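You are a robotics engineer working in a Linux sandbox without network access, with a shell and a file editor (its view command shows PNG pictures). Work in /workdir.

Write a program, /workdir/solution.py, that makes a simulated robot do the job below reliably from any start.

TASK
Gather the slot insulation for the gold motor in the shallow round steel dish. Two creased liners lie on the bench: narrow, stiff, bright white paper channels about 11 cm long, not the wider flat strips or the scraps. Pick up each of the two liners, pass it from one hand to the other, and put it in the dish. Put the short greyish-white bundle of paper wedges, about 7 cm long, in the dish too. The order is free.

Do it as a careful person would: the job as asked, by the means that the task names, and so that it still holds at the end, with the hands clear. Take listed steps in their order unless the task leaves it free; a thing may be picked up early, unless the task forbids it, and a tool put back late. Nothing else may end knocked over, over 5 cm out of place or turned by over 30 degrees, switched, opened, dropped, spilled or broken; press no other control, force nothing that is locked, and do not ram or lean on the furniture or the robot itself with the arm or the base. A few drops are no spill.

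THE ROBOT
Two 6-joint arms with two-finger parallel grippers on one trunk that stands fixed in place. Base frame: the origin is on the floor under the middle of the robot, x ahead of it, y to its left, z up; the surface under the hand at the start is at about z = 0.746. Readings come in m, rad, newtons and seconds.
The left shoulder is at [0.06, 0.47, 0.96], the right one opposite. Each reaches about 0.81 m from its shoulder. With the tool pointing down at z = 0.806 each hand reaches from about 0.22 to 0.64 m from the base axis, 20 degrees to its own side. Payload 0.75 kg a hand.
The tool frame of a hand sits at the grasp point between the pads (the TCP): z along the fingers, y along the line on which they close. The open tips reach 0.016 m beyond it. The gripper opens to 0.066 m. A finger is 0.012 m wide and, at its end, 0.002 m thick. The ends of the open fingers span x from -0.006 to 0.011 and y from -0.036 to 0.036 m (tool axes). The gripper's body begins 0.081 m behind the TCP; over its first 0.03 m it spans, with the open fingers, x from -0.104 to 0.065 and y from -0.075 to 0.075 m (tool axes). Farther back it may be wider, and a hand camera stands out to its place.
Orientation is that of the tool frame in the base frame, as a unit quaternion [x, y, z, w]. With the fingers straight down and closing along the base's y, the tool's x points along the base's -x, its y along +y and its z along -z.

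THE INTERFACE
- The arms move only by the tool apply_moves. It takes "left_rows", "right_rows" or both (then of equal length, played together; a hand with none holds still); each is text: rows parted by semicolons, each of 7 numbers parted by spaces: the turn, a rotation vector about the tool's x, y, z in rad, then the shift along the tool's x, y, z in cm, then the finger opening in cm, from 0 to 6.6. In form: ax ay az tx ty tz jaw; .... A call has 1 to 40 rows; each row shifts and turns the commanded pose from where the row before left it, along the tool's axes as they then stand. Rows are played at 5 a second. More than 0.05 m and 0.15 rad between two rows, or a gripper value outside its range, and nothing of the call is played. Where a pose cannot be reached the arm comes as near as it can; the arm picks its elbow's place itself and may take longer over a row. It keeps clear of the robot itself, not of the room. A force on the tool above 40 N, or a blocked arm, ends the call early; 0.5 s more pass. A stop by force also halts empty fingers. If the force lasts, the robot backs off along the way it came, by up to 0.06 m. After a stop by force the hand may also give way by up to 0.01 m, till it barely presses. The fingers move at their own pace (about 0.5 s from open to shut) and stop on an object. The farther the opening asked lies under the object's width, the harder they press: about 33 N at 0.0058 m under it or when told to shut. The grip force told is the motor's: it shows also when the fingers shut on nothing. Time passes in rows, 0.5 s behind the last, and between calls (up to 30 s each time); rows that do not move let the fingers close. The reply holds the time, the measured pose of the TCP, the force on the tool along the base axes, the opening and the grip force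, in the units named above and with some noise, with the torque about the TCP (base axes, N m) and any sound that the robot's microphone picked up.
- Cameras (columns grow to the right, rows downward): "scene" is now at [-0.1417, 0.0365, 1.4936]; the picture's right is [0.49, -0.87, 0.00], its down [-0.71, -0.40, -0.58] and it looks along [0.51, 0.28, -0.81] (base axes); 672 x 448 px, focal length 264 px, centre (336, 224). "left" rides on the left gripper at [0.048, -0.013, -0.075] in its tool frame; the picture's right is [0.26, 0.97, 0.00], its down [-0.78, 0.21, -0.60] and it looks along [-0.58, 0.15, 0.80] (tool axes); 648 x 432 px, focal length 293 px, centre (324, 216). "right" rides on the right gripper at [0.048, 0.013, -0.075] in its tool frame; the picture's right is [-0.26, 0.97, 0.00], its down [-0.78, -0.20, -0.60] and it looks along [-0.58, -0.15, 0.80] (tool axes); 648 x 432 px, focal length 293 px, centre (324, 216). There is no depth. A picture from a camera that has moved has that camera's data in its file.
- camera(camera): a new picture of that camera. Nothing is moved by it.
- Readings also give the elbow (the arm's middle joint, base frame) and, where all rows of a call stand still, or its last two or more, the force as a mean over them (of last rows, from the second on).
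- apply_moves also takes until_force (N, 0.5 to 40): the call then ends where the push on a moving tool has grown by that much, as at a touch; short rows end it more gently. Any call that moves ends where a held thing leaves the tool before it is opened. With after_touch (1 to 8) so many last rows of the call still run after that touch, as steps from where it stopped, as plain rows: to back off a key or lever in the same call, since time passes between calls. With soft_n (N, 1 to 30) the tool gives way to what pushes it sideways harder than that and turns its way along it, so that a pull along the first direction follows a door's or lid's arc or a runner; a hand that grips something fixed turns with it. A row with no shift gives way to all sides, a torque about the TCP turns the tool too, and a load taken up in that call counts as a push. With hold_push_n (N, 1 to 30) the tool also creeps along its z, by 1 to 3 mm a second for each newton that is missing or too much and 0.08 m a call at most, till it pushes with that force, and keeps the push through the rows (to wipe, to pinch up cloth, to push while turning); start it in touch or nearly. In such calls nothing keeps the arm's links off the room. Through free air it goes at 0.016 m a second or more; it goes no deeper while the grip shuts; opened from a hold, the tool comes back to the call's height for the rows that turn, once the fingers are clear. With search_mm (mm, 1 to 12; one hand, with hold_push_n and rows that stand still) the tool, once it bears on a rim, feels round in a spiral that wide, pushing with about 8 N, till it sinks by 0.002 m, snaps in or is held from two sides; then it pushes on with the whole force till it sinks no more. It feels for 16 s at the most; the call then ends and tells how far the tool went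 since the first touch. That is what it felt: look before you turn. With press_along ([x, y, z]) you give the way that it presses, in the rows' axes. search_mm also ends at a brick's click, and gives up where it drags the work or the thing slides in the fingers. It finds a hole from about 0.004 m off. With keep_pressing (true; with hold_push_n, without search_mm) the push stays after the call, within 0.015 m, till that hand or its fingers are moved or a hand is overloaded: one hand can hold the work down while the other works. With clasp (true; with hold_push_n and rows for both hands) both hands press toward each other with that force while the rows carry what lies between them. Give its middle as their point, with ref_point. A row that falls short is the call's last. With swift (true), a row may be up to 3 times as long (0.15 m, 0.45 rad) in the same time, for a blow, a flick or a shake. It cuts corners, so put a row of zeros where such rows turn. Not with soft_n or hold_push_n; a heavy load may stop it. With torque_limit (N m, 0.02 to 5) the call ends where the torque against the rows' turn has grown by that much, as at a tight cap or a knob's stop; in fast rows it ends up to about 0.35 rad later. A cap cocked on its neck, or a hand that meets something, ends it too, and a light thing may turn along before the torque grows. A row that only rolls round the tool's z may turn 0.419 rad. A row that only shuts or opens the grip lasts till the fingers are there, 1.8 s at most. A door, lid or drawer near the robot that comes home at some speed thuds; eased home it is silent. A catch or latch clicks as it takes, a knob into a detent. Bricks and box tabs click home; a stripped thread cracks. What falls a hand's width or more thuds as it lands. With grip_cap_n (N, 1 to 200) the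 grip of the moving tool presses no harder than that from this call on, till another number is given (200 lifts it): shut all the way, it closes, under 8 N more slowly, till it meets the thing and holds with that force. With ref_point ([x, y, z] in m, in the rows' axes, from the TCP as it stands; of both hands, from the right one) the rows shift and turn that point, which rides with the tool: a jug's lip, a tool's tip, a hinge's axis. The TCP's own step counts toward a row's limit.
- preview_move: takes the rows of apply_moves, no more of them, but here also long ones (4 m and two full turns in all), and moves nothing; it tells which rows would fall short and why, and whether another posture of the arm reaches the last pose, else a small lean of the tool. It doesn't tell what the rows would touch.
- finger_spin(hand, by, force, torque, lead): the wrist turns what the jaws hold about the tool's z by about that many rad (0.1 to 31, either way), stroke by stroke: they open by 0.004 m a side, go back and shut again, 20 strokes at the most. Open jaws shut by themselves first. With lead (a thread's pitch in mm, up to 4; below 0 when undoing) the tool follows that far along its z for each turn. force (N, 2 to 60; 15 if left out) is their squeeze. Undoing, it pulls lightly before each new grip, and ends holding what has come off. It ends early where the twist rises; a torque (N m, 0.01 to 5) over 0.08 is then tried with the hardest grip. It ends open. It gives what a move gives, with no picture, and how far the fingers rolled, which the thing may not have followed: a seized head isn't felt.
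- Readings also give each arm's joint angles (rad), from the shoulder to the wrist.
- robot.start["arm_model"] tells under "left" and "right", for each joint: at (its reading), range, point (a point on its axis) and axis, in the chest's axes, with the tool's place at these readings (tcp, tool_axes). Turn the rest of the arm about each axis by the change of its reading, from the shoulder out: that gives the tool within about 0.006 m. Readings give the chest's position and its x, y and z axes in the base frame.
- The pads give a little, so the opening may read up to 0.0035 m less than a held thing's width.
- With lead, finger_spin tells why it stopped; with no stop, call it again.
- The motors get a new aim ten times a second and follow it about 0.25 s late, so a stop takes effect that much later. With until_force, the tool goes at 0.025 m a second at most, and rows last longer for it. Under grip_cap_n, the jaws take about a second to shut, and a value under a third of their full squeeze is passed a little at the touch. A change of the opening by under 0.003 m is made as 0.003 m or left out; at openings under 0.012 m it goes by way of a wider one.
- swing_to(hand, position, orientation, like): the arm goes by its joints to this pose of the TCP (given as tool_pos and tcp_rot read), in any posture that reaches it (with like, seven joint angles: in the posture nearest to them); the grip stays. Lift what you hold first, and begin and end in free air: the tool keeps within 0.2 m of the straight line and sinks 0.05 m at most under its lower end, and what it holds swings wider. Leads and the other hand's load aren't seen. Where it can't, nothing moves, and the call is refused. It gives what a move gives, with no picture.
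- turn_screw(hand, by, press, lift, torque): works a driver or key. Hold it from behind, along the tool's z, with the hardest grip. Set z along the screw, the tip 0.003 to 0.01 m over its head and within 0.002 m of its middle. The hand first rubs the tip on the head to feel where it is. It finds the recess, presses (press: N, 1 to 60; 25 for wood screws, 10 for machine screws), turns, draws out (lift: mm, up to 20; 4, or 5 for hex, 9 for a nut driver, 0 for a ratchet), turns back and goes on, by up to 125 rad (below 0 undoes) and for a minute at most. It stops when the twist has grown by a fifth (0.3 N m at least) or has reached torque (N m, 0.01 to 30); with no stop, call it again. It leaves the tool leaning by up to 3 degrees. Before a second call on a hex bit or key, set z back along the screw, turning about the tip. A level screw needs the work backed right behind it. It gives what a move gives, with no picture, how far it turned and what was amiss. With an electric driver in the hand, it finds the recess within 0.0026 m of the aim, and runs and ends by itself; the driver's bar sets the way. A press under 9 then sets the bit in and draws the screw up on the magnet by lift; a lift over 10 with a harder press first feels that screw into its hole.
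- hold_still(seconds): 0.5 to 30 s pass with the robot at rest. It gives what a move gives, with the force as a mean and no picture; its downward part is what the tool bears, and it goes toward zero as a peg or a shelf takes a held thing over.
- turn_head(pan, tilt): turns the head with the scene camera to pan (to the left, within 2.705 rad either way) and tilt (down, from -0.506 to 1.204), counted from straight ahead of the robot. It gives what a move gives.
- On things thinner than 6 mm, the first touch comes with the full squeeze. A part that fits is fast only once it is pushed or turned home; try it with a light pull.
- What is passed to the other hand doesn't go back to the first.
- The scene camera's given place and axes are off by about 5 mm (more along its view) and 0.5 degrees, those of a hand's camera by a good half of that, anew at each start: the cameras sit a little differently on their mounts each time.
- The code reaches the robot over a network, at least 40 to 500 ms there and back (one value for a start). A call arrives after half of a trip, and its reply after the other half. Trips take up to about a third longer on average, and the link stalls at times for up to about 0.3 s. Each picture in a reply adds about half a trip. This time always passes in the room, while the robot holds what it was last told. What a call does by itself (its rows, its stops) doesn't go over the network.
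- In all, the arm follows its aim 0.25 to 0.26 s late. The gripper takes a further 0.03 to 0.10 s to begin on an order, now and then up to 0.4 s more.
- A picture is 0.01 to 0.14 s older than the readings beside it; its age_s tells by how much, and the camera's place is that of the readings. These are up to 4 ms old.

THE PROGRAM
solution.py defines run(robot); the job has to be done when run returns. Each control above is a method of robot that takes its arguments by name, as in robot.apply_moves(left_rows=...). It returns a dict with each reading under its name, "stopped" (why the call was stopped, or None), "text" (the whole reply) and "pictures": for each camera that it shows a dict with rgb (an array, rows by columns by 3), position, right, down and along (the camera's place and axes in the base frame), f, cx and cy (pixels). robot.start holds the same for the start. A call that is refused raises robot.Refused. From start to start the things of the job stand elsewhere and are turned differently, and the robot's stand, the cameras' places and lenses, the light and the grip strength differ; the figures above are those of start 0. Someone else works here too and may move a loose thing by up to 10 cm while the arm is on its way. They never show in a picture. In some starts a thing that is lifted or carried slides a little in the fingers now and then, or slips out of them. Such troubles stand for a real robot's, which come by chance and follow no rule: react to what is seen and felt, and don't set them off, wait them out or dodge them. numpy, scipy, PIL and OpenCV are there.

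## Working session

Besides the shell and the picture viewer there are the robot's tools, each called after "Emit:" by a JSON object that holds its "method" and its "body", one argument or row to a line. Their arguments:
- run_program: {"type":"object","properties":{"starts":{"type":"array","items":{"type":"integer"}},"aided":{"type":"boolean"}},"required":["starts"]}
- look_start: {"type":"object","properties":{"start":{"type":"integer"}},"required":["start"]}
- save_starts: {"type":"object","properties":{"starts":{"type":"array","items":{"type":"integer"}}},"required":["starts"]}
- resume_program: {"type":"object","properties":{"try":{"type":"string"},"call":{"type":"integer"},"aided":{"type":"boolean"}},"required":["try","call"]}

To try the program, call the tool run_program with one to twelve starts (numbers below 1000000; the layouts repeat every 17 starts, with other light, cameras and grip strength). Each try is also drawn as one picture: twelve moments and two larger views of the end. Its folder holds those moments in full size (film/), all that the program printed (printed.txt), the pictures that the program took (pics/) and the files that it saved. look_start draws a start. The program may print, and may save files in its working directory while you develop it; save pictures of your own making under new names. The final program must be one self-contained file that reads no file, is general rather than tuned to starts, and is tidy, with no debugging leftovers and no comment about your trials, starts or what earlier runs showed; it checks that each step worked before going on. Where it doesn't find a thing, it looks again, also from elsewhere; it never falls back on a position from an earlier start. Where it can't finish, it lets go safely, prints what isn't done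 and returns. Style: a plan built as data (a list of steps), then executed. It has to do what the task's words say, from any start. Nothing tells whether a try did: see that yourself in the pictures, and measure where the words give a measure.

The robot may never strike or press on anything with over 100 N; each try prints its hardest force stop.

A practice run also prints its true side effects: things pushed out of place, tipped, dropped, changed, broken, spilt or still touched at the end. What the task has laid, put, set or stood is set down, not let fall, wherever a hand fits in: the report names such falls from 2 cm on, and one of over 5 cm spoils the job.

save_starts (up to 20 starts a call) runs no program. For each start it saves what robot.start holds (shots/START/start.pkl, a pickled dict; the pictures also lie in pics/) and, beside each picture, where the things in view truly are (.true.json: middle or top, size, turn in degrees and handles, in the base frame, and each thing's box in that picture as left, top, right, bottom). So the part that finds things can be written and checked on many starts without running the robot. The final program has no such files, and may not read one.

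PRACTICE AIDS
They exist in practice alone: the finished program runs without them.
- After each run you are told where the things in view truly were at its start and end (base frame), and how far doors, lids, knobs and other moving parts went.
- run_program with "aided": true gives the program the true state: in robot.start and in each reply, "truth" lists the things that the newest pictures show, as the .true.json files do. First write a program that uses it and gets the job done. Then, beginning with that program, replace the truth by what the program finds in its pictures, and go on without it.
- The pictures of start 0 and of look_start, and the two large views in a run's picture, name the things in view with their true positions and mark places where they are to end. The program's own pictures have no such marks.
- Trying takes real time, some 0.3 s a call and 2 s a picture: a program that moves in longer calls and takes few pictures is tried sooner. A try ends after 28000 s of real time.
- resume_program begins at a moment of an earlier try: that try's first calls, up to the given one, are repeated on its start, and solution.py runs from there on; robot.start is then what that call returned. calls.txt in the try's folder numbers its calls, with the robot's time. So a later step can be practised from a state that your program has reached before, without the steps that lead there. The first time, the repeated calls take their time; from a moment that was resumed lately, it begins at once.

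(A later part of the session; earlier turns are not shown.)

```bash
cd /workdir; ls; ls runs 2>/dev/null | tail; wc -l src/*.py; cat dev/build.sh
```

```text
__pycache__
bak
dev
ls_truth.py
pics
runs
shots
solution.py
src
start0
019_start4
019_start5
020_start10009
020_start1003
020_start123456
020_start2011
020_start500001
020_start5007
020_start77777
020_start900017
   51 src/00_head.py
   67 src/10_geometry.py
  231 src/20_arm.py
  105 src/30_shapes.py
  364 src/40_vision.py
  119 src/50_scene.py
  198 src/60_choices.py
  311 src/70_steps.py
  114 src/80_plan.py
 1560 total
#!/bin/bash
cd /workdir; cat src/*.py dev/logwrap.py $1 > solution.py; python3 -m py_compile solution.py
```

```bash
cd /workdir; cat src/00_head.py src/10_geometry.py src/20_arm.py
```

```text
"""Gathers two creased slot liners and a bundle of wedges in the steel dish.

The head camera finds the things. Every grasp, hand-over and set-down is then steered by fitting
the thing's outline in the pictures of the hand that acts, since the arms' readings are only rough.
"""
import re
from contextlib import suppress
from copy import copy, deepcopy
from dataclasses import dataclass
from functools import cache
from itertools import product
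from operator import itemgetter
from typing import Callable, NamedTuple

import cv2
import numpy as np
from numpy.linalg import inv, norm
from scipy.ndimage import map_coordinates, maximum_filter1d
from scipy.optimize import least_squares
from scipy.spatial.distance import cdist
from scipy.spatial.transform import Rotation

# The robot. Lengths are in m, angles in rad, forces in N.
ROW_SHIFT, ROW_TURN, CALL_ROWS = 0.048, 0.145, 40
FULL_OPENING, FINGER_WIDTH = 0.066, 0.012
FINGER_TIP = np.array([0.0025, 0.0, 0.016])
PLATE_FRONT, PLATE_SIDE, PLATE_TOP, PLATE_GUARD = 0.1755, 0.58, 0.833, 0.008
LEAST_BEND = 0.25
FRICTION_LEAD = np.array([0.003, 0.004, 0.005, 0.004, 0.004, 0.004])
USUAL_SAG = np.array([0.0, 0.028, 0.007, 0.0, 0.0, 0.0])
MOST_LEAD = np.array([0.012, 0.085, 0.04, 0.025, 0.03, 0.025])
JOINT_SLACK = np.array([0.001, 0.001, 0.0015, 0.004, 0.003, 0.006])
TOUCH_STEP, TOUCH_FORCE, USUAL_DRAG, MOST_LAG = 0.003, 3.5, 5.5, 0.03
GRIP_FORCE = 16
TOOL_PLAY = 0.001
HOME_OFFSET, ASIDE_YAW = (0.27, 0.0, 0.12), 0.8
ROUGH_BENCH = 0.75
WORK_RADIUS, MOST_STRAY, MOST_TRIES, HAND_VIEW_DOUBT = 0.3, 0.2, 4, 0.05
DETOUR_COST, RETRY_COST, MOST_PLANS = 7.0, 1.0, 12
JOINT_PACE = np.array([0.05, 0.05, 0.07, 0.1, 0.09, 0.09])
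LIFTING_JOINTS = np.array([(0, 1, 0, 0, 0, 0), (0, 1, 0, 0, -1, 0)])
CAN_DOUBT, LIGHT_ALLOWANCE, CLUTTER_HEIGHT, TRAVEL_ROOM, LIFT = 0.012, 0.008, 0.03, 0.04, 0.1

# The pictures: the least rise over two pixels at an edge, and the share of an outline that has to show.
EDGE_RISE, LEAST_SUPPORT, SURE_SUPPORT = 8, 0.55, 0.72


class Setback(Exception):
    """A step did not work out; the plan has to be made anew."""


# ---------------------------------------------------------------- geometry

def pose(position=(0, 0, 0), turn=(0, 0, 0)):
    """A 4 x 4 transform from a position and a rotation vector."""
    result = np.eye(4)
    result[:3, :3] = cv2.Rodrigues(np.array(turn, float))[0]
    result[:3, 3] = position
    return result


def frame(position, axes):
    """A 4 x 4 transform from a position and its three axes, as columns."""
    u, _, vt = np.linalg.svd(axes)
    result = pose(position)
    result[:3, :3] = u @ vt
    return result


def camera_pose(picture):
    return frame(picture["position"], np.column_stack([picture[axis] for axis in ("right", "down", "along")]))


def carry(transform, points):
    return np.asarray(points) @ transform[:3, :3].T + transform[:3, 3]


def shifted(transform, offset):
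    return pose(offset) @ transform


def raised(transform, height):
    return shifted(transform, (0, 0, height))


def turn_between(a, b):
    return Rotation.from_matrix(a[:3, :3].T @ b[:3, :3]).as_rotvec()


def gap(a, b):
    """The distance and the angle between two poses."""
    return norm(b[:3, 3] - a[:3, 3]), norm(turn_between(a, b))


def blend(a, b, share):
    return shifted(a @ pose(turn=turn_between(a, b) * share), (b[:3, 3] - a[:3, 3]) * share)


def eased(count):
    """Shares of a move, row by row, that begin and end slowly."""
    s = np.arange(1, count + 1) / count
    return s * s * (3 - 2 * s)


def lying(position, yaw):
    """The pose of a thing that lies level: x along its length, z down."""
    return pose(position, (0, 0, yaw)) @ pose(turn=(np.pi, 0, 0))


def heading(transform):
    return np.arctan2(transform[1, 0], transform[0, 0])


def box_distance(points, half):
    beyond = np.abs(points) - half
    return norm(np.maximum(beyond, 0), axis=-1) + np.minimum(beyond.max(axis=-1), 0)


# ---------------------------------------------------------------- the arms

class Link:
    """The robot together with its newest readings."""

    def __init__(self, robot):
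        self.robot = robot
        self.readings = dict(robot.start)

    def call(self, name, **arguments):
        try:
            reply = getattr(self.robot, name)(**arguments)
        except self.robot.Refused as refusal:
            raise Setback(f"{name} was refused: {refusal}") from refusal
        self.readings.update(reply)
        return reply

    def picture(self, camera):
        return self.call("camera", camera=camera)["pictures"][camera]


class Chain:
    """Kinematics of an arm. A posture is: yaw, upper arm's pitch, elbow's bend, roll, pitch, roll."""

    def __init__(self, start, side):
        model = start["arm_model"][side]
        chest = frame(start["chest position"], np.array(start["chest axes"]).T)
        points = carry(chest, model["point"])
        tool = chest @ frame(model["tcp"], np.array(model["tool_axes"]).T)
        self.shoulder = points[1]
        self.upper = norm(points[3] - points[1])
        self.fore = norm(points[5] - points[3])
        self.flange = pose((norm(tool[:3, 3] - points[5]), 0, 0), (0, np.pi / 2, 0))
        moving = [0, 1, 3, 4, 5, 6]
        at = np.array(model["at"])[moving]
        offsets = (self.postures(tool)[int(at[4] < 0)] - at) * (0, 1, 1, 0, 0, 0)
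        self.low, self.high = np.array(model["range"])[moving].T + offsets
        self.low[2] = LEAST_BEND

    def place(self, posture):
        """The tool's pose, the elbow and the wrist in a posture."""
        yaw, pitch, bend, twist, nod, roll = posture
        elbow = pose(self.shoulder, (0, 0, yaw)) @ pose(turn=(0, pitch, 0)) @ pose((self.upper, 0, 0), (0, bend, 0))
        wrist = elbow @ pose((self.fore, 0, 0), (twist, 0, 0))
        tool = wrist @ pose(turn=(0, nod, 0)) @ pose(turn=(roll, 0, 0)) @ self.flange
        return tool, elbow[:3, 3], wrist[:3, 3]

    def reaches(self, tool):
        """Whether the arm is long enough for a pose."""
        return norm(tool[:3, 3] - tool[:3, 2] * self.flange[0, 3] - self.shoulder) < self.upper + self.fore

    def postures(self, tool):
        """Both elbow-up postures that come nearest to a pose, whatever the joints' ranges."""
        wrist = tool @ inv(self.flange)
        x, y, z = wrist[:3, 3] - self.shoulder
        cosine = (x * x + y * y + z * z - self.upper ** 2 - self.fore ** 2) / (2 * self.upper * self.fore)
        cosine = np.clip(cosine, -1, 1)
        yaw, bend = np.arctan2(y, x), np.arccos(cosine)
        pitch = np.arctan2(-z, np.hypot(x, y)) - np.arctan2(self.fore * np.sin(bend), self.upper + self.fore * cosine)
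        m = (pose(turn=(0, 0, yaw)) @ pose(turn=(0, pitch + bend, 0))).T @ wrist
        nod = np.arccos(np.clip(m[0, 0], -1, 1))
        return [np.array([yaw, pitch, bend, np.arctan2(s * m[1, 0], -s * m[2, 0]), s * nod,
                          np.arctan2(s * m[0, 1], s * m[0, 2])]) for s in (1, -1)]

    @staticmethod
    def levers(posture):
        """How strongly the arm's weight bears on each joint, compared with a middling posture."""
        upper, fore = np.cos(posture[1]), np.cos(posture[1] + posture[2])
        return np.array([1, max(0.85 * upper + 0.65 * fore, 0.3), max(1.2 * fore, 0.5), 1, 1, 1])

    def spare(self, posture):
        """How far the nearest joint is from the end of its range."""
        return min((posture - self.low).min(), (self.high - posture).min())

    def solve(self, tool, near=None, spare=0.0):
        """The posture for a pose, with the forearm twisted least from `near`; None if out of reach."""
        if not self.reaches(tool):
            return None
        twist = 0.0 if near is None else near[3]
        best = min(self.postures(tool), key=lambda posture: abs(posture[3] - twist))
        return best if self.spare(best) >= spare else None


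class Arm:
    """Moves one arm. Each joint trails its command by friction, so the command leads by as much."""

    def __init__(self, link, side):
        self.link, self.side = link, side
        self.chain = Chain(link.robot.start, side)
        self.command = self.tool
        self.opening = FULL_OPENING
        self.sag = {1: np.zeros(6), -1: -USUAL_SAG}
        self.mount = inv(self.tool) @ camera_pose(link.robot.start["pictures"][side])
        self.mount_error, self.mount_support = np.zeros(3), 0.3
        self.outward = np.sign(self.chain.shoulder[1])
        self.ahead, self.aside = (pose(self.chain.shoulder, (0, 0, self.outward * yaw)) @ lying(HOME_OFFSET, np.pi)
                                  for yaw in (0, ASIDE_YAW))
        self.home = self.ahead
        self.drags = [USUAL_DRAG] * 2
        self.load = None

    @property
    def tool(self):
        readings = self.link.readings
        return pose(readings[f"{self.side}_tool_pos"], Rotation.from_quat(readings[f"{self.side}_tcp_rot"]).as_rotvec())

    @property
    def width(self):
        return self.link.readings[f"{self.side}_grip_width"]

    @property
    def lift(self):
        return self.link.readings[f"{self.side}_ft_force"][2]

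    @property
    def posture(self):
        return self.posture_at(self.tool)

    def posture_at(self, tool):
        """The posture for a pose close by, with the wrist bent the way it is now."""
        return self.chain.postures(tool)[int(self.link.readings[f"{self.side}_joint angles"][5] < 0)]

    def play(self, poses, **options):
        """Sends the commanded pose through these poses, one row each where a row allows it."""
        rows, ends, last = [], [], self.command
        for target in poses:
            distance, angle = gap(last, target)
            count, first = int(max(distance / ROW_SHIFT, angle / ROW_TURN)) + 1, last
            for index in range(1, count + 1):
                end = blend(first, target, index / count)
                numbers = [*turn_between(last, end), *(inv(last) @ end)[:3, 3] * 100, self.opening * 100]
                rows.append(" ".join(f"{number:.6f}" for number in numbers))
                ends.append(end)
                last = end
        for first in range(0, len(rows), CALL_ROWS):
            part = slice(first, first + CALL_ROWS)
            reply = self.link.call("apply_moves", **{f"{self.side}_rows": "; ".join(rows[part])}, **options)
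            cut_short = re.search(r"out of reach.*?row (\d+)", reply["text"])
            self.command = ends[part][int(cut_short[1]) - 1 if cut_short else -1]
            distance, angle = gap(self.tool, ends[part][-1])
            if reply["stopped"] or distance > 0.07 or angle > 0.2:
                self.command = self.tool
                raise Setback(reply["stopped"] or f"the {self.side} arm fell short")

    def follow(self, postures):
        """Goes through these postures and learns how far each joint trailed."""
        begin = self.posture
        lead = np.clip(self.posture_at(self.command) - begin, -MOST_LEAD, MOST_LEAD)
        anchor, way, poses = begin, np.zeros(6), []
        for posture in postures:
            moves = np.abs(posture - anchor) > JOINT_SLACK
            way = np.where(moves, np.sign(posture - anchor), way)
            anchor = np.where(moves, posture, anchor)
            sag = np.where(way > 0, self.sag[1], self.sag[-1]) * self.chain.levers(posture)
            lead = np.where(way == 0, lead, way * FRICTION_LEAD + sag)
            poses.append(self.chain.place(posture + lead)[0])
        self.play(poses + poses[-1:])
        reached = self.posture
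        short = postures[-1] - reached
        telling = (np.abs(lead + short) < MOST_LEAD) & ((np.abs(reached - begin) > 2 * JOINT_SLACK) | (way * short > 0))
        for sign, sag in self.sag.items():
            sag += 0.7 * short / self.chain.levers(reached) * (telling & (way == sign))

    def line(self, target, pace=0.025):
        """Moves the tool straight to a pose, by about `pace` metres a row."""
        begin, postures = self.tool, [self.posture]
        distance, angle = gap(begin, target)
        for share in eased(int(max(distance / pace, angle / 0.08)) + 2):
            postures.append(self.chain.solve(blend(begin, target, share), postures[-1], spare=-0.1))
            if postures[-1] is None:
                raise Setback(f"the {self.side} hand does not reach that far")
        self.follow(postures[1:])

    def settle(self, target, tolerance=0.002, pace=0.012):
        """Moves to a pose, and again while the readings show that it is not there."""
        for _ in range(4):
            self.line(target, pace)
            if gap(self.tool, target)[0] < tolerance:
                break

    def swing(self, target):
        """Goes to a pose given outright, after which the commanded pose is known exactly."""
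        self.link.call("swing_to", hand=self.side, position=target[:3, 3].tolist(),
                       orientation=Rotation.from_matrix(target[:3, :3]).as_quat().tolist())
        self.command = target

    def sink(self, target, height):
        """Goes down to `height` over a pose. No joint turns away from that pose, as reversing is inexact."""
        begin = self.posture
        stop, goal = (self.posture_at(raised(target, over)) for over in (height, 0))
        stop = stop.clip(np.minimum(begin, goal), np.maximum(begin, goal))
        stop += (goal - stop) * (1 - height / max(self.chain.place(stop)[0][2, 3] - target[2, 3], height))
        rows = int(gap(self.tool, raised(target, height))[0] / 0.012) + 2
        self.follow([begin + share * (stop - begin) for share in eased(rows)])

    def lower(self, target):
        """Sinks in small steps to a pose, or till the hand stops following and feels more than friction."""
        lag, free_sag = 0.0, deepcopy(self.sag)
        while (height := self.tool[2, 3] - target[2, 3]) > 0.001 and lag < MOST_LAG:
            step = min(height, TOUCH_STEP)
            self.sink(raised(target, -TOUCH_STEP), height - step + TOUCH_STEP)
            sunk = height + target[2, 3] - self.tool[2, 3]
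            if sunk > 0.7 * step:
                self.drags, lag, free_sag = self.drags[-8:] + [self.lift], 0.0, deepcopy(self.sag)
            elif self.lift > np.median(self.drags) + TOUCH_FORCE:
                break
            else:
                lag += step
        self.sag = free_sag
        note("lower", (self.tool - target)[:3, 3] * 1e3, "lag", lag * 1e3, "Fz", self.lift, np.median(self.drags))  #DEV

    def grip(self, opening):
        self.opening = min(opening, FULL_OPENING)
        self.play([self.command] * 2, grip_cap_n=GRIP_FORCE)

    def holds(self, shape):
        """Whether the fingers press on something as wide as this shape."""
        pressing = self.opening == 0 and self.link.readings[f"{self.side}_grip_force"] > 1
        return pressing and -0.005 < self.width - 2 * shape.half[1] < 0.004

    def view(self, picture=None):
        """A view from the hand's camera, whose mount is measured as soon as a picture allows."""
        picture = picture or self.link.picture(self.side)
        if self.mount_support < 0.8 and self.opening == FULL_OPENING:
            error, support = measure_mount(View(picture, self), self)
            note("mount", self.side, error * 1e3, support)  #DEV
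            if support > self.mount_support:
                self.mount_error, self.mount_support = error, support
        return View(picture, self)
```

```bash
cd /workdir; cat src/30_shapes.py src/40_vision.py
```

```text
# ---------------------------------------------------------------- shapes

class Bar:
    """A pale prism, with its length along x and its middle as origin."""

    def __init__(self, name, size, bevel, roughness, whiteness):
        self.name, self.half, self.roughness, self.whiteness = name, np.array(size) / 2, roughness, whiteness
        self.size_doubt = np.array([0.01, 0.03]) * roughness
        _, y, z = self.half
        quarter = np.array([(y, z - bevel[1]), (y - bevel[0], z)])
        self.section = np.vstack([quarter, quarter[::-1] * (-1, 1), -quarter, quarter[::-1] * (1, -1)])
        self.points = np.array(list(product(np.linspace(-1, 1, 9), (-1, 0, 1), (-1, 1)))) * self.half

    def outline(self, eye):
        """Points and tangents on the edges that show from `eye`, and the part that each belongs to."""
        edges = np.roll(self.section, -1, axis=0) - self.section
        facing = ((eye[1:] - self.section) * edges[:, ::-1] * (1, -1)).sum(axis=1) > 0
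        first = np.argmax(facing & ~np.roll(facing, 1))
        ring = self.section[(first + np.arange(9)) % 8]
        front, back = ring[:facing.sum() + 1], ring[facing.sum():]
        end = self.half[0] if eye[0] > 0 else -self.half[0]
        along = np.linspace(-0.9, 0.9, 16) * end
        parts = [(np.c_[along, np.tile(limb, (16, 1))], np.tile((1.0, 0, 0), (16, 1))) for limb in front[[0, -1]]]
        for x, chain in [(-end, front), (end, front)] + [(end, back)] * int(abs(eye[0]) > self.half[0]):
            run = np.r_[0, np.cumsum(norm(np.diff(chain, axis=0), axis=1))]
            at = np.linspace(0.25, 0.75, 6) * run[-1]
            points = np.c_[np.full(6, x), np.interp(at, run, chain[:, 0]), np.interp(at, run, chain[:, 1])]
            parts.append((points, np.tile(points[-1] - points[0], (6, 1))))
        points, tangents = map(np.vstack, zip(*parts))
        return points, tangents, np.minimum(np.arange(len(points)) // 16, 2)


class Face:
    """The flat back of a liner that lies overturned. Its flaring walls may be lighter or darker than it."""

    name, roughness, size_doubt = "liner", 1.0, (0.005, 0.06)
    half = np.array([0.114, 0.013, 0.0074]) / 2

    def outline(self, eye):
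        """Points and tangents on the two creases and the two ends, and the part that each belongs to."""
        sides = [(x, y, -1) for y in (-1, 1) for x in np.linspace(-0.9, 0.9, 16)]
        ends = [(x, y, -1) for x in (-1, 1) for y in np.linspace(-0.6, 0.6, 8)]
        return (sides + ends) * self.half, np.repeat(np.eye(3)[:2], (32, 16), axis=0), np.arange(48) // 16


class Dish:
    """The dish, with the middle of its floor as origin and z down."""

    name, roughness, size_doubt = "dish", 1.5, (0.015, 0.045)
    floor_radius, rim_radius, depth, floor_height = 0.0615, 0.0745, 0.029, 0.013

    def outline(self, eye):
        """Points and tangents on the rim and on what shows of the floor's edge, and the part that each belongs to."""
        angles = np.linspace(0, 2 * np.pi, 80, endpoint=False)
        ring = np.c_[np.cos(angles), np.sin(angles), np.zeros(80)]
        floor = ring[::2] * self.floor_radius
        at_rim = floor + (eye - floor) * self.depth / max(-eye[2], self.depth)
        points = np.vstack([ring * self.rim_radius - (0, 0, self.depth - 0.001),
                            floor[norm(at_rim[:, :2], axis=1) < self.rim_radius - 0.012]])
        return points, np.cross((0, 0, 1), points), np.minimum(np.arange(len(points)) // 20, 4)

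    def wall_distance(self, points):
        height = np.clip(-points[:, 2], 0, self.depth)
        radius = self.floor_radius + (self.rim_radius - 0.002 - self.floor_radius) * np.sqrt(height / self.depth)
        return np.hypot(norm(points[:, :2], axis=1) - radius, points[:, 2] + height) - 0.001


class Ledge:
    """The dark front face of the robot's plate, with the middle of its upper edge as origin and z down."""

    name, roughness, size_doubt = "edge of the robot's plate", 1.0, (0.01, 0.015)
    height = 0.065

    def outline(self, eye):
        """Points and tangents on the lower and the fainter upper edge, and the part that each belongs to."""
        points = [(0, y, z) for z, count in ((self.height, 48), (0, 16)) for y in np.linspace(-0.16, 0.16, count)]
        return np.array(points), np.tile((0, 1.0, 0), (64, 1)), np.arange(64) // 24


LINER = Bar("liner", (0.112, 0.015, 0.0074), bevel=(0.002, 0.0012), roughness=1.0, whiteness=0.98)
BUNDLE = Bar("wedge bundle", (0.068, 0.021, 0.014), bevel=(0.002, 0.003), roughness=2.5, whiteness=0.72)
LINER_BACK, DISH, LEDGE = Face(), Dish(), Ledge()
CAN_RADIUS, CAN_HEIGHT = 0.079, 0.17


def finger_points(opening):
    """Corners of the two fingers' cross-sections, from the tips up, in the tool frame."""
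    return np.array([[FINGER_TIP + (x, side * (opening / 2 + thick), -h) for h in (0, 0.015, 0.03, 0.04, 0.05, 0.065, 0.08)
                      for x in (-0.005 - 0.3 * h, 0.005 + 0.2 * h if h < 0.06 else 0.024)
                      for thick in (min(0.11 * h, 0.006), min(0.0025 + 0.48 * h, 0.026))] for side in (-1, 1)])


def finger_edges(opening):
    """Points and tangents on the edges of the two finger tips as their own camera sees them."""
    points, tangents = [], []
    for side in (-1, 1):
        corners = np.array([(0.0115, 0.0128, -0.006), (0.0071, 0.0033, 0.016), (0.0071, 0.0005, 0.016),
                            (-0.0027, 0.0004, 0.016), (-0.0158, 0.0041, -0.02)])
        corners[:, 1] = side * (corners[:, 1] + opening / 2)
        for a, b in corners[[(0, 1), (2, 3), (3, 4)]]:
            points.append(a + np.linspace(0.15, 0.85, 10)[:, None] * (b - a))
            tangents.append(np.tile((b - a) * side, (10, 1)))
    return np.vstack(points), np.vstack(tangents)


# ---------------------------------------------------------------- seeing

def sample(image, pixels):
    return map_coordinates(image, [pixels[..., 1], pixels[..., 0]], order=1, mode="nearest")


class View:
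    """One picture. Its camera sits at `mount` on `anchor`, which for a hand is the tool as read."""

    def __init__(self, picture, arm=None):
        self.arm = arm
        self.rgb = np.asarray(picture["rgb"], np.float32)
        self.focal = picture["f"]
        self.centre = np.array([picture["cx"], picture["cy"]]) - 0.5
        self.anchor, self.mount = camera_pose(picture), np.eye(4)
        self.grey = cv2.GaussianBlur(self.rgb.mean(axis=2), (0, 0), 0.8 if arm else 0.5)
        self.shown = np.pad(np.ones(np.subtract(self.grey.shape, 6), np.float32), 3)
        if arm:
            self.anchor = self.anchor @ inv(arm.mount)
            self.mount = shifted(arm.mount, arm.mount_error)
            self.grey = cv2.morphologyEx(self.grey, cv2.MORPH_CLOSE, disc(2))
            for finger in finger_points(arm.width):
                for first in range(0, len(finger) - 4, 4):
                    self.hide(finger[first:first + 8], 2 if arm.mount_support > 0.4 else 10)

    def hide(self, points, margin):
        """Marks what lies behind a convex body that rides on the anchor."""
        hull = cv2.convexHull(self.project(points, self.mount).clip(-9999, 9999).round().astype(np.int32))
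        cv2.fillConvexPoly(self.shown, hull, 0)
        cv2.polylines(self.shown, [hull], True, 0, 2 * margin)

    @property
    def camera(self):
        return self.anchor @ self.mount

    def project(self, points, camera):
        seen = carry(inv(camera), points)
        return seen[..., :2] / np.maximum(seen[..., 2:], 1e-3) * self.focal + self.centre

    def edge_lines(self, points, tangents, camera):
        """Where edge points lie in the picture, and the edges' normals there."""
        pixels = self.project(points, camera)
        along = self.project(points + tangents * 1e-4, camera) - pixels
        return pixels, along[:, ::-1] * (-1, 1) / (norm(along, axis=1, keepdims=True) + 1e-12)

    def slopes(self, blur):
        smooth = cv2.GaussianBlur(self.grey, (0, 0), blur)
        return np.dstack(np.gradient(smooth)[::-1]) * blur * np.sqrt(2 * np.pi)

    def snap(self, pixels, normals, reach, innermost=False):
        """An edge within `reach` of each pixel, and how steep it is.

        It is the one that brightens most along the normal, or the innermost of all marked ones.
        """
        offsets = np.arange(-reach, reach + 0.01, 0.25)
        line = pixels[:, None] + offsets[:, None] * normals[:, None]
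        rise = sample(self.grey, line + normals[:, None]) - sample(self.grey, line - normals[:, None])
        merit = rise * (1 - 0.3 * (offsets / max(reach, 6)) ** 2)
        if innermost:
            rise = np.abs(rise)
            marked = rise > np.maximum(EDGE_RISE, 0.25 * rise.max(axis=1, keepdims=True))
            merit = np.where(marked & (rise == maximum_filter1d(rise, 9)) & (offsets < reach - 0.1), offsets, -np.inf)
        best = merit.argmax(axis=1)
        rows = np.arange(len(pixels))
        return line[rows, best], rise[rows, best] * (np.abs(offsets[best]) < reach - 0.1)


def disc(radius):
    return cv2.getStructuringElement(cv2.MORPH_ELLIPSE, (2 * radius + 1,) * 2)


def slide(slopes, pixels, normals, parts, reach):
    """Slides an outline over a picture's slopes. Gives the shifts and how well all parts match at each."""
    reach = int(reach) // 2 * 2 + 2
    height, width = slopes.shape[:2]
    padded = np.pad(slopes, ((2 * reach + 1,) * 2, (2 * reach + 1,) * 2, (0, 0)))
    corners = np.clip(pixels, -reach - 1, (width + reach, height + reach)).round().astype(int) + reach + 1
    scores = np.zeros((parts.max() + 1, reach + 1, reach + 1), np.float32)
    for (u, v), normal, part in zip(corners, normals.astype(np.float32), parts):
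        rise = padded[v:v + 2 * reach + 1:2, u:u + 2 * reach + 1:2] @ normal
        scores[part] += np.tanh(rise / 50) / np.count_nonzero(parts == part)
    steps = np.arange(-reach, reach + 1, 2)
    return np.dstack(np.meshgrid(steps, steps)).reshape(-1, 2), np.sqrt(scores.clip(0.01)).mean(axis=0).ravel()


def measure_mount(view, arm):
    """How far a hand's camera sits from its given place, by its finger tips, and how much of them showed."""
    points, tangents = finger_edges(arm.width)
    slopes, trials = view.slopes(2.0), []
    for ahead in np.arange(-0.009, 0.0091, 0.003):
        pixels, normals = view.edge_lines(points, tangents, arm.mount @ pose((0, 0, ahead)))
        shifts, scores = slide(slopes, pixels, normals, np.arange(len(points)) // 10, 32)
        trials.append((scores.max(), pixels + shifts[scores.argmax()], normals))
    _, pixels, normals = max(trials, key=lambda trial: trial[0])
    error = np.zeros(3)
    for reach in (5, 3, 2):
        found, rise = view.snap(pixels, normals, reach)

        def misses(offset):
            off = ((view.project(points, shifted(arm.mount, offset)) - found) * normals).sum(axis=1)
            return np.r_[off[rise > EDGE_RISE], offset / 0.004]

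        error = least_squares(misses, error, loss="cauchy", x_scale=0.001).x
        pixels, normals = view.edge_lines(points, tangents, shifted(arm.mount, error))
    fits = (rise > EDGE_RISE) & (np.abs(((pixels - found) * normals).sum(axis=1)) < 1.2)
    return error, fits.reshape(2, -1).mean(axis=1).min()


class Match(NamedTuple):
    """Points of a shape, and the edges in a view that they should lie on."""
    view: View
    points: np.ndarray
    pixels: np.ndarray
    normals: np.ndarray


class Track:
    """A resting thing, followed through the views of one camera.

    The state holds the thing's shift and turn from the guess, the turn of the true tool from the
    read one, the thing's stretch in length and girth, and the play of the tool in each view.
    """

    def __init__(self, shape, guess, shift_doubt, turn_doubt, skew_doubt=0.05):
        self.shape, self.guess, self.matches = shape, guess, []
        self.doubt = np.r_[shift_doubt, turn_doubt, [skew_doubt] * 3, shape.size_doubt]
        self.state = np.zeros(len(self.doubt))

    def pose_in(self, state):
        return shifted(self.guess @ pose(turn=state[3:6]), state[:3])

    @property
    def pose(self):
        return self.pose_in(self.state)

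    @property
    def skew(self):
        return pose(turn=self.state[6:9])

    def eye(self, state, view, index):
        """The camera of a view in the thing's frame."""
        return inv(self.pose_in(state)) @ view.anchor @ pose(state[11 + 3 * index:][:3], state[6:9]) @ view.mount

    def sized(self, state, points):
        return points * (1 + state[[9, 9, 10] if self.shape is DISH else [9, 10, 10]])

    def expect(self, state, view):
        eye = self.eye(state, view, len(self.matches))
        points, tangents, parts = self.shape.outline(eye[:3, 3])
        pixels, normals = view.edge_lines(self.sized(state, points), tangents, eye)
        normals *= np.sign(((view.project(points.mean(axis=0), eye) - pixels) * normals).sum(axis=1, keepdims=True))
        return Match(view, points, pixels, -normals if self.shape is LEDGE else normals), parts

    def misses(self, state, match, index):
        pixels = match.view.project(self.sized(state, match.points), self.eye(state, match.view, index))
        return ((pixels - match.pixels) * match.normals).sum(axis=1) / self.shape.roughness

    def agreement(self, state, match, index):
        return 1 / (1 + (self.misses(state, match, index) / 1.5) ** 4)

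    def solve(self, state, doubt, matches):
        def terms(trial):
            off = np.concatenate([self.misses(trial, match, index) for index, match in enumerate(matches)])
            return np.r_[0.8 * np.sign(off) * np.sqrt(np.log1p(off * off)), trial / doubt]

        return least_squares(terms, state, x_scale=doubt, max_nfev=15, ftol=1e-3).x

    def candidates(self, state, view, reach, swing):
        """The likeliest places of the outline, within `reach` and `swing` of where it is expected."""
        ray = self.pose[:3, 3] - view.camera[:3, 3]
        pixel_reach = min(reach / norm(ray) * view.focal, 150)
        slopes = view.slopes(2.0) * view.shown[..., None]

        def best_place(ahead, turn):
            trial = state.copy()
            trial[:3] += ray * ahead
            trial[5] += turn
            match, parts = self.expect(trial, view)
            shifts, scores = slide(slopes, match.pixels, match.normals, parts, pixel_reach)
            scores -= 0.04 * (norm(shifts, axis=1) / pixel_reach) ** 2
            return scores.max(), trial, match._replace(pixels=match.pixels + shifts[scores.argmax()])

        found = [max((best_place(ahead, turn) for turn in spread(swing, 0.045)), key=itemgetter(0))
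                 for ahead in spread(reach / norm(ray), 0.035)]
        least = 0.75 * max(score for score, _, _ in found)
        return [(state, self.expect(state, view)[0])] + [(trial, match) for score, trial, match in found if score > least]

    def refine(self, state, doubt, match):
        """Draws an outline onto the picture's edges. Gives the share of it that they bear out."""
        view = match.view
        for reach in (6, 4, 3, 2 + self.shape.roughness / 2):
            found, rise = view.snap(match.pixels, match.normals, reach, innermost=self.shape is LINER_BACK)
            shown = sample(view.shown, match.pixels) > 0.5
            good = shown & (rise > EDGE_RISE)
            if good.sum() < 12:
                return 0.0, state, None
            kept = Match(view, match.points[good], found[good], match.normals[good])
            state = self.solve(state, doubt, self.matches + [kept])
            match = self.expect(state, view)[0]
        borne = np.tanh(rise[good] / (1.5 * EDGE_RISE)) * self.agreement(state, kept, len(self.matches))
        return borne.sum() / max(shown.sum(), 24), state, kept

    def add(self, view, reach, swing=0.0):
        """Looks for the thing in one more view; tells whether it is there."""
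        state, doubt = np.r_[self.state, 0, 0, 0], np.r_[self.doubt, [TOOL_PLAY] * 3]

        def merit(support, trial, _):
            earlier = sum(self.agreement(trial, match, index).mean() for index, match in enumerate(self.matches))
            return support + earlier - 0.003 * norm(trial / doubt) ** 2

        fits = [self.refine(trial, doubt, match) for trial, match in self.candidates(state, view, reach, swing)]
        support, state, match = max(fits, key=lambda fit: merit(*fit))
        self.trace = (view, support, state, doubt, len(self.matches))  #DEV
        self.support = support
        if support < LEAST_SUPPORT or np.abs(state / doubt).max() > 4.5:
            return False
        self.state, self.doubt = state, doubt
        self.matches.append(match)
        return True

    def overrun(self):
        """How clearly a bar goes on past the ends of its outline in the first view, from 0 to 1."""
        view, (length, width, _) = self.matches[0].view, self.shape.half
        beyond = np.linspace(length + 0.018, length + 0.04, 12)
        stretches = np.linspace(-0.8, 0.8, 12) * length, beyond, -beyond
        points = [[[(x, y, 0) for y in (0, -width - 0.012, width + 0.012)] for x in stretch] for stretch in stretches]
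        pixels = view.project(np.array(points), self.eye(self.state, view, 0))
        grey, shown = sample(view.grey, pixels), sample(view.shown, pixels[:, :, 0])
        within, *past = np.median((grey[..., 0] - grey[..., 1:].max(axis=-1)) * shown, axis=1)
        return np.clip(max(past) / max(within, 4 * EDGE_RISE), 0, 1)


def spread(reach, step):
    """Values from -reach to reach, no more than `step` apart."""
    return np.linspace(-reach, reach, 2 * int(np.ceil(reach / step)) + 1)


class Patch(NamedTuple):
    """A pale patch on the bench, as seen from above. `bias` tells how far from half its contrast it is outlined."""
    centre: np.ndarray
    yaw: float
    length: float
    width: float
    whiteness: float
    tint: float
    cut_end: int
    bias: float


def pale_patches(view, bench):
    """The patches that stand out pale from the bench around them."""
    cell, height = 0.0015, bench + 0.006
    x, y = np.meshgrid(np.arange(0.12, 0.9, cell), np.arange(-1.1, 1.1, cell))
    plane = np.dstack([x, y, np.full_like(x, height)])
    eye = view.camera[:3, 3]
    pixels = view.project(plane, view.camera).clip(-9999, 9999).astype(np.float32)
    rgb = cv2.GaussianBlur(cv2.remap(view.rgb, pixels, None, cv2.INTER_LINEAR), (0, 0), 0.9)
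    shown = cv2.remap(view.shown, pixels, None, cv2.INTER_LINEAR) > 0.5
    at_plate = plane + (eye - plane) * (PLATE_TOP - height) / (eye[2] - height)
    shown &= (at_plate[..., 0] > PLATE_FRONT + 0.014) | (np.abs(at_plate[..., 1]) > PLATE_SIDE)
    if not shown.any():
        return []
    grey = rgb.mean(axis=2) * shown
    white, patches = np.percentile(view.grey, 99.8), []
    for threshold in white * np.arange(0.3, 0.95, 0.035):
        _, labels, boxes, _ = cv2.connectedComponentsWithStats((grey > threshold).astype(np.uint8))
        areas = boxes[:, 4] * cell ** 2
        for label in np.flatnonzero((areas > 0.0003) & (areas < 0.022)):
            left, top, wide, tall, _ = boxes[label]
            box = np.s_[max(top - 8, 0):top + tall + 8, max(left - 8, 0):left + wide + 8]
            mask = (labels[box] == label).astype(np.uint8)
            inside, border = mask > 0, cv2.dilate(mask, disc(3)) > 0
            around = (cv2.dilate(mask, disc(7)) > 0) & ~border & shown[box]
            if around.sum() < 20:
                continue
            level, ground = np.percentile(grey[box][inside], 70), np.median(grey[box][around])
            bias = abs((threshold - ground) / max(level - ground, 1) - 0.5)
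            if bias > 0.25 or level < 1.25 * ground:
                continue
            spots = plane[box][inside]
            centre = spots.mean(axis=0)
            variances, axes = np.linalg.eigh(np.cov(spots[:, :2].T))
            width, length = np.sqrt(12 * variances.clip(1e-9))
            if areas[label] < 0.8 * width * length:
                continue
            colour = rgb[box][inside].mean(axis=0) / (rgb[box][around].mean(axis=0) + 1)
            cut = plane[box][border & ~shown[box]]
            cut_end = int(np.sign((cut.mean(axis=0) - centre)[:2] @ axes[:, 1])) if len(cut) else 0
            patches.append(Patch(centre, np.arctan2(axes[1, 1], axes[0, 1]), length, width, level / white,
                                 np.ptp(colour) / colour.mean(), cut_end, bias))
    return patches


def distinct(rated):
    """The patches from pairs of rating and patch, the lowest rated first, and only one for each spot."""
    kept = []
    for _, patch in sorted(rated, key=itemgetter(0)):
        if all(norm(patch.centre - other.centre) > 0.02 for other in kept):
            kept.append(patch)
    return kept


def bars_among(patches, view, shape, dish):
    """Poses of the patches around the dish that look like a shape, the likeliest first."""
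    length, width = 2 * shape.half[:2]
    eye, rated = view.camera[:3, 3], []
    for patch in patches:
        at_rim = patch.centre + (eye - patch.centre) * (dish[2, 3] + DISH.depth - patch.centre[2]) / (eye - patch.centre)[2]
        distance = min(norm(spot[:2] - dish[:2, 3]) for spot in (patch.centre, at_rim))
        missing = max(length - patch.length, 0) if patch.cut_end else 0
        odd = norm([(patch.length + missing - length - 0.002) / 0.006, (patch.width - width - 0.001) / 0.003,
                    (patch.whiteness - shape.whiteness) / 0.08, patch.tint / 0.07, patch.bias / 0.12,
                    missing / length / 0.25, max(distance - WORK_RADIUS, 0) / 0.04])
        if odd < 3.8 and distance > DISH.rim_radius + HAND_VIEW_DOUBT * bool(view.arm):
            whole = carry(lying(patch.centre, patch.yaw), (patch.cut_end * missing / 2, 0, 0))
            rated.append((odd, patch._replace(centre=whole)))
    bars_among.rated = rated  #DEV
    return [lying(patch.centre, patch.yaw) for patch in distinct(rated)]


def dish_among(patches, view, bench, known):
    """The pose of the dish: near where it was known to be, else at a round pale patch. None if it doesn't show."""
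    if known is None:
        round_ones = [(patch.bias, patch) for patch in patches
                      if 0.07 < patch.length < 0.16 and patch.width > 0.5 * patch.length and patch.tint < 0.25]
        spots = [(patch.centre, 0.04) for patch in distinct(round_ones)]
    else:
        spots = [(known[:3, 3] + (x, y, 0), 0.05) for x, y in product((0, -0.08, 0.08), repeat=2)]
    best, best_merit = None, SURE_SUPPORT
    for spot, reach in spots:
        guess = lying((*spot[:2], bench + DISH.floor_height), 0)
        track = Track(DISH, guess, (0.03, 0.03, 0.004), (0.02, 0.02, 0.001), skew_doubt=0.002)
        if track.add(view, reach):
            out_of_place = known is None and not bars_among(patches, view, LINER, track.pose)
            if (merit := track.support - 0.1 * out_of_place) > best_merit:
                best, best_merit = track.pose, merit
    return best


def find_can(view, bench, dish):
    """Where the tall can stands, from its dark mouth over a brown wall; None if it doesn't show."""
    grid = np.array(list(product(*[middle + spread(2 * WORK_RADIUS, 0.008) for middle in dish[:2, 3]], [bench])))
    grid = grid[grid[:, 0] > PLATE_FRONT - 0.1]
    toward = view.camera[:3, 3] - grid
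    facing = np.arctan2(toward[:, 1], toward[:, 0])[:, None]

    def ring(image, radius, height, span):
        angles = facing + np.linspace(-span, span, 16)
        points = grid[:, None] + np.dstack([radius * np.cos(angles), radius * np.sin(angles), height + 0 * angles])
        return sample(image, view.project(points, view.camera))

    logs = np.log(cv2.GaussianBlur(view.rgb, (0, 0), 1.0) + 8)
    light, warmth = logs.mean(axis=2), logs[..., 0] - logs[..., 2]
    warmth = (warmth - np.median(warmth)).clip(-0.1, 0.25)
    dark = (np.median(light) - light).clip(-0.3, 0.7)
    mouth = sum(ring(dark, share * CAN_RADIUS, CAN_HEIGHT, 3).mean(axis=1) for share in (0.4, 0.8)) / 2
    wall = sum(ring(2 * warmth + dark.clip(None, 0.2), CAN_RADIUS, height, 1.2).mean(axis=1)
               for height in (0.02, 0.08, 0.14)) / 3
    behind = ring(dark, -1.2 * CAN_RADIUS, CAN_HEIGHT, 1.6).mean(axis=1)
    score = (mouth + wall - 0.5 * behind.clip(0)) * ring(view.shown, CAN_RADIUS, CAN_HEIGHT, 3).min(axis=1)
    find_can.score = score.max()  #DEV
    return grid[score.argmax()] if score.max() > 1.0 else None
```

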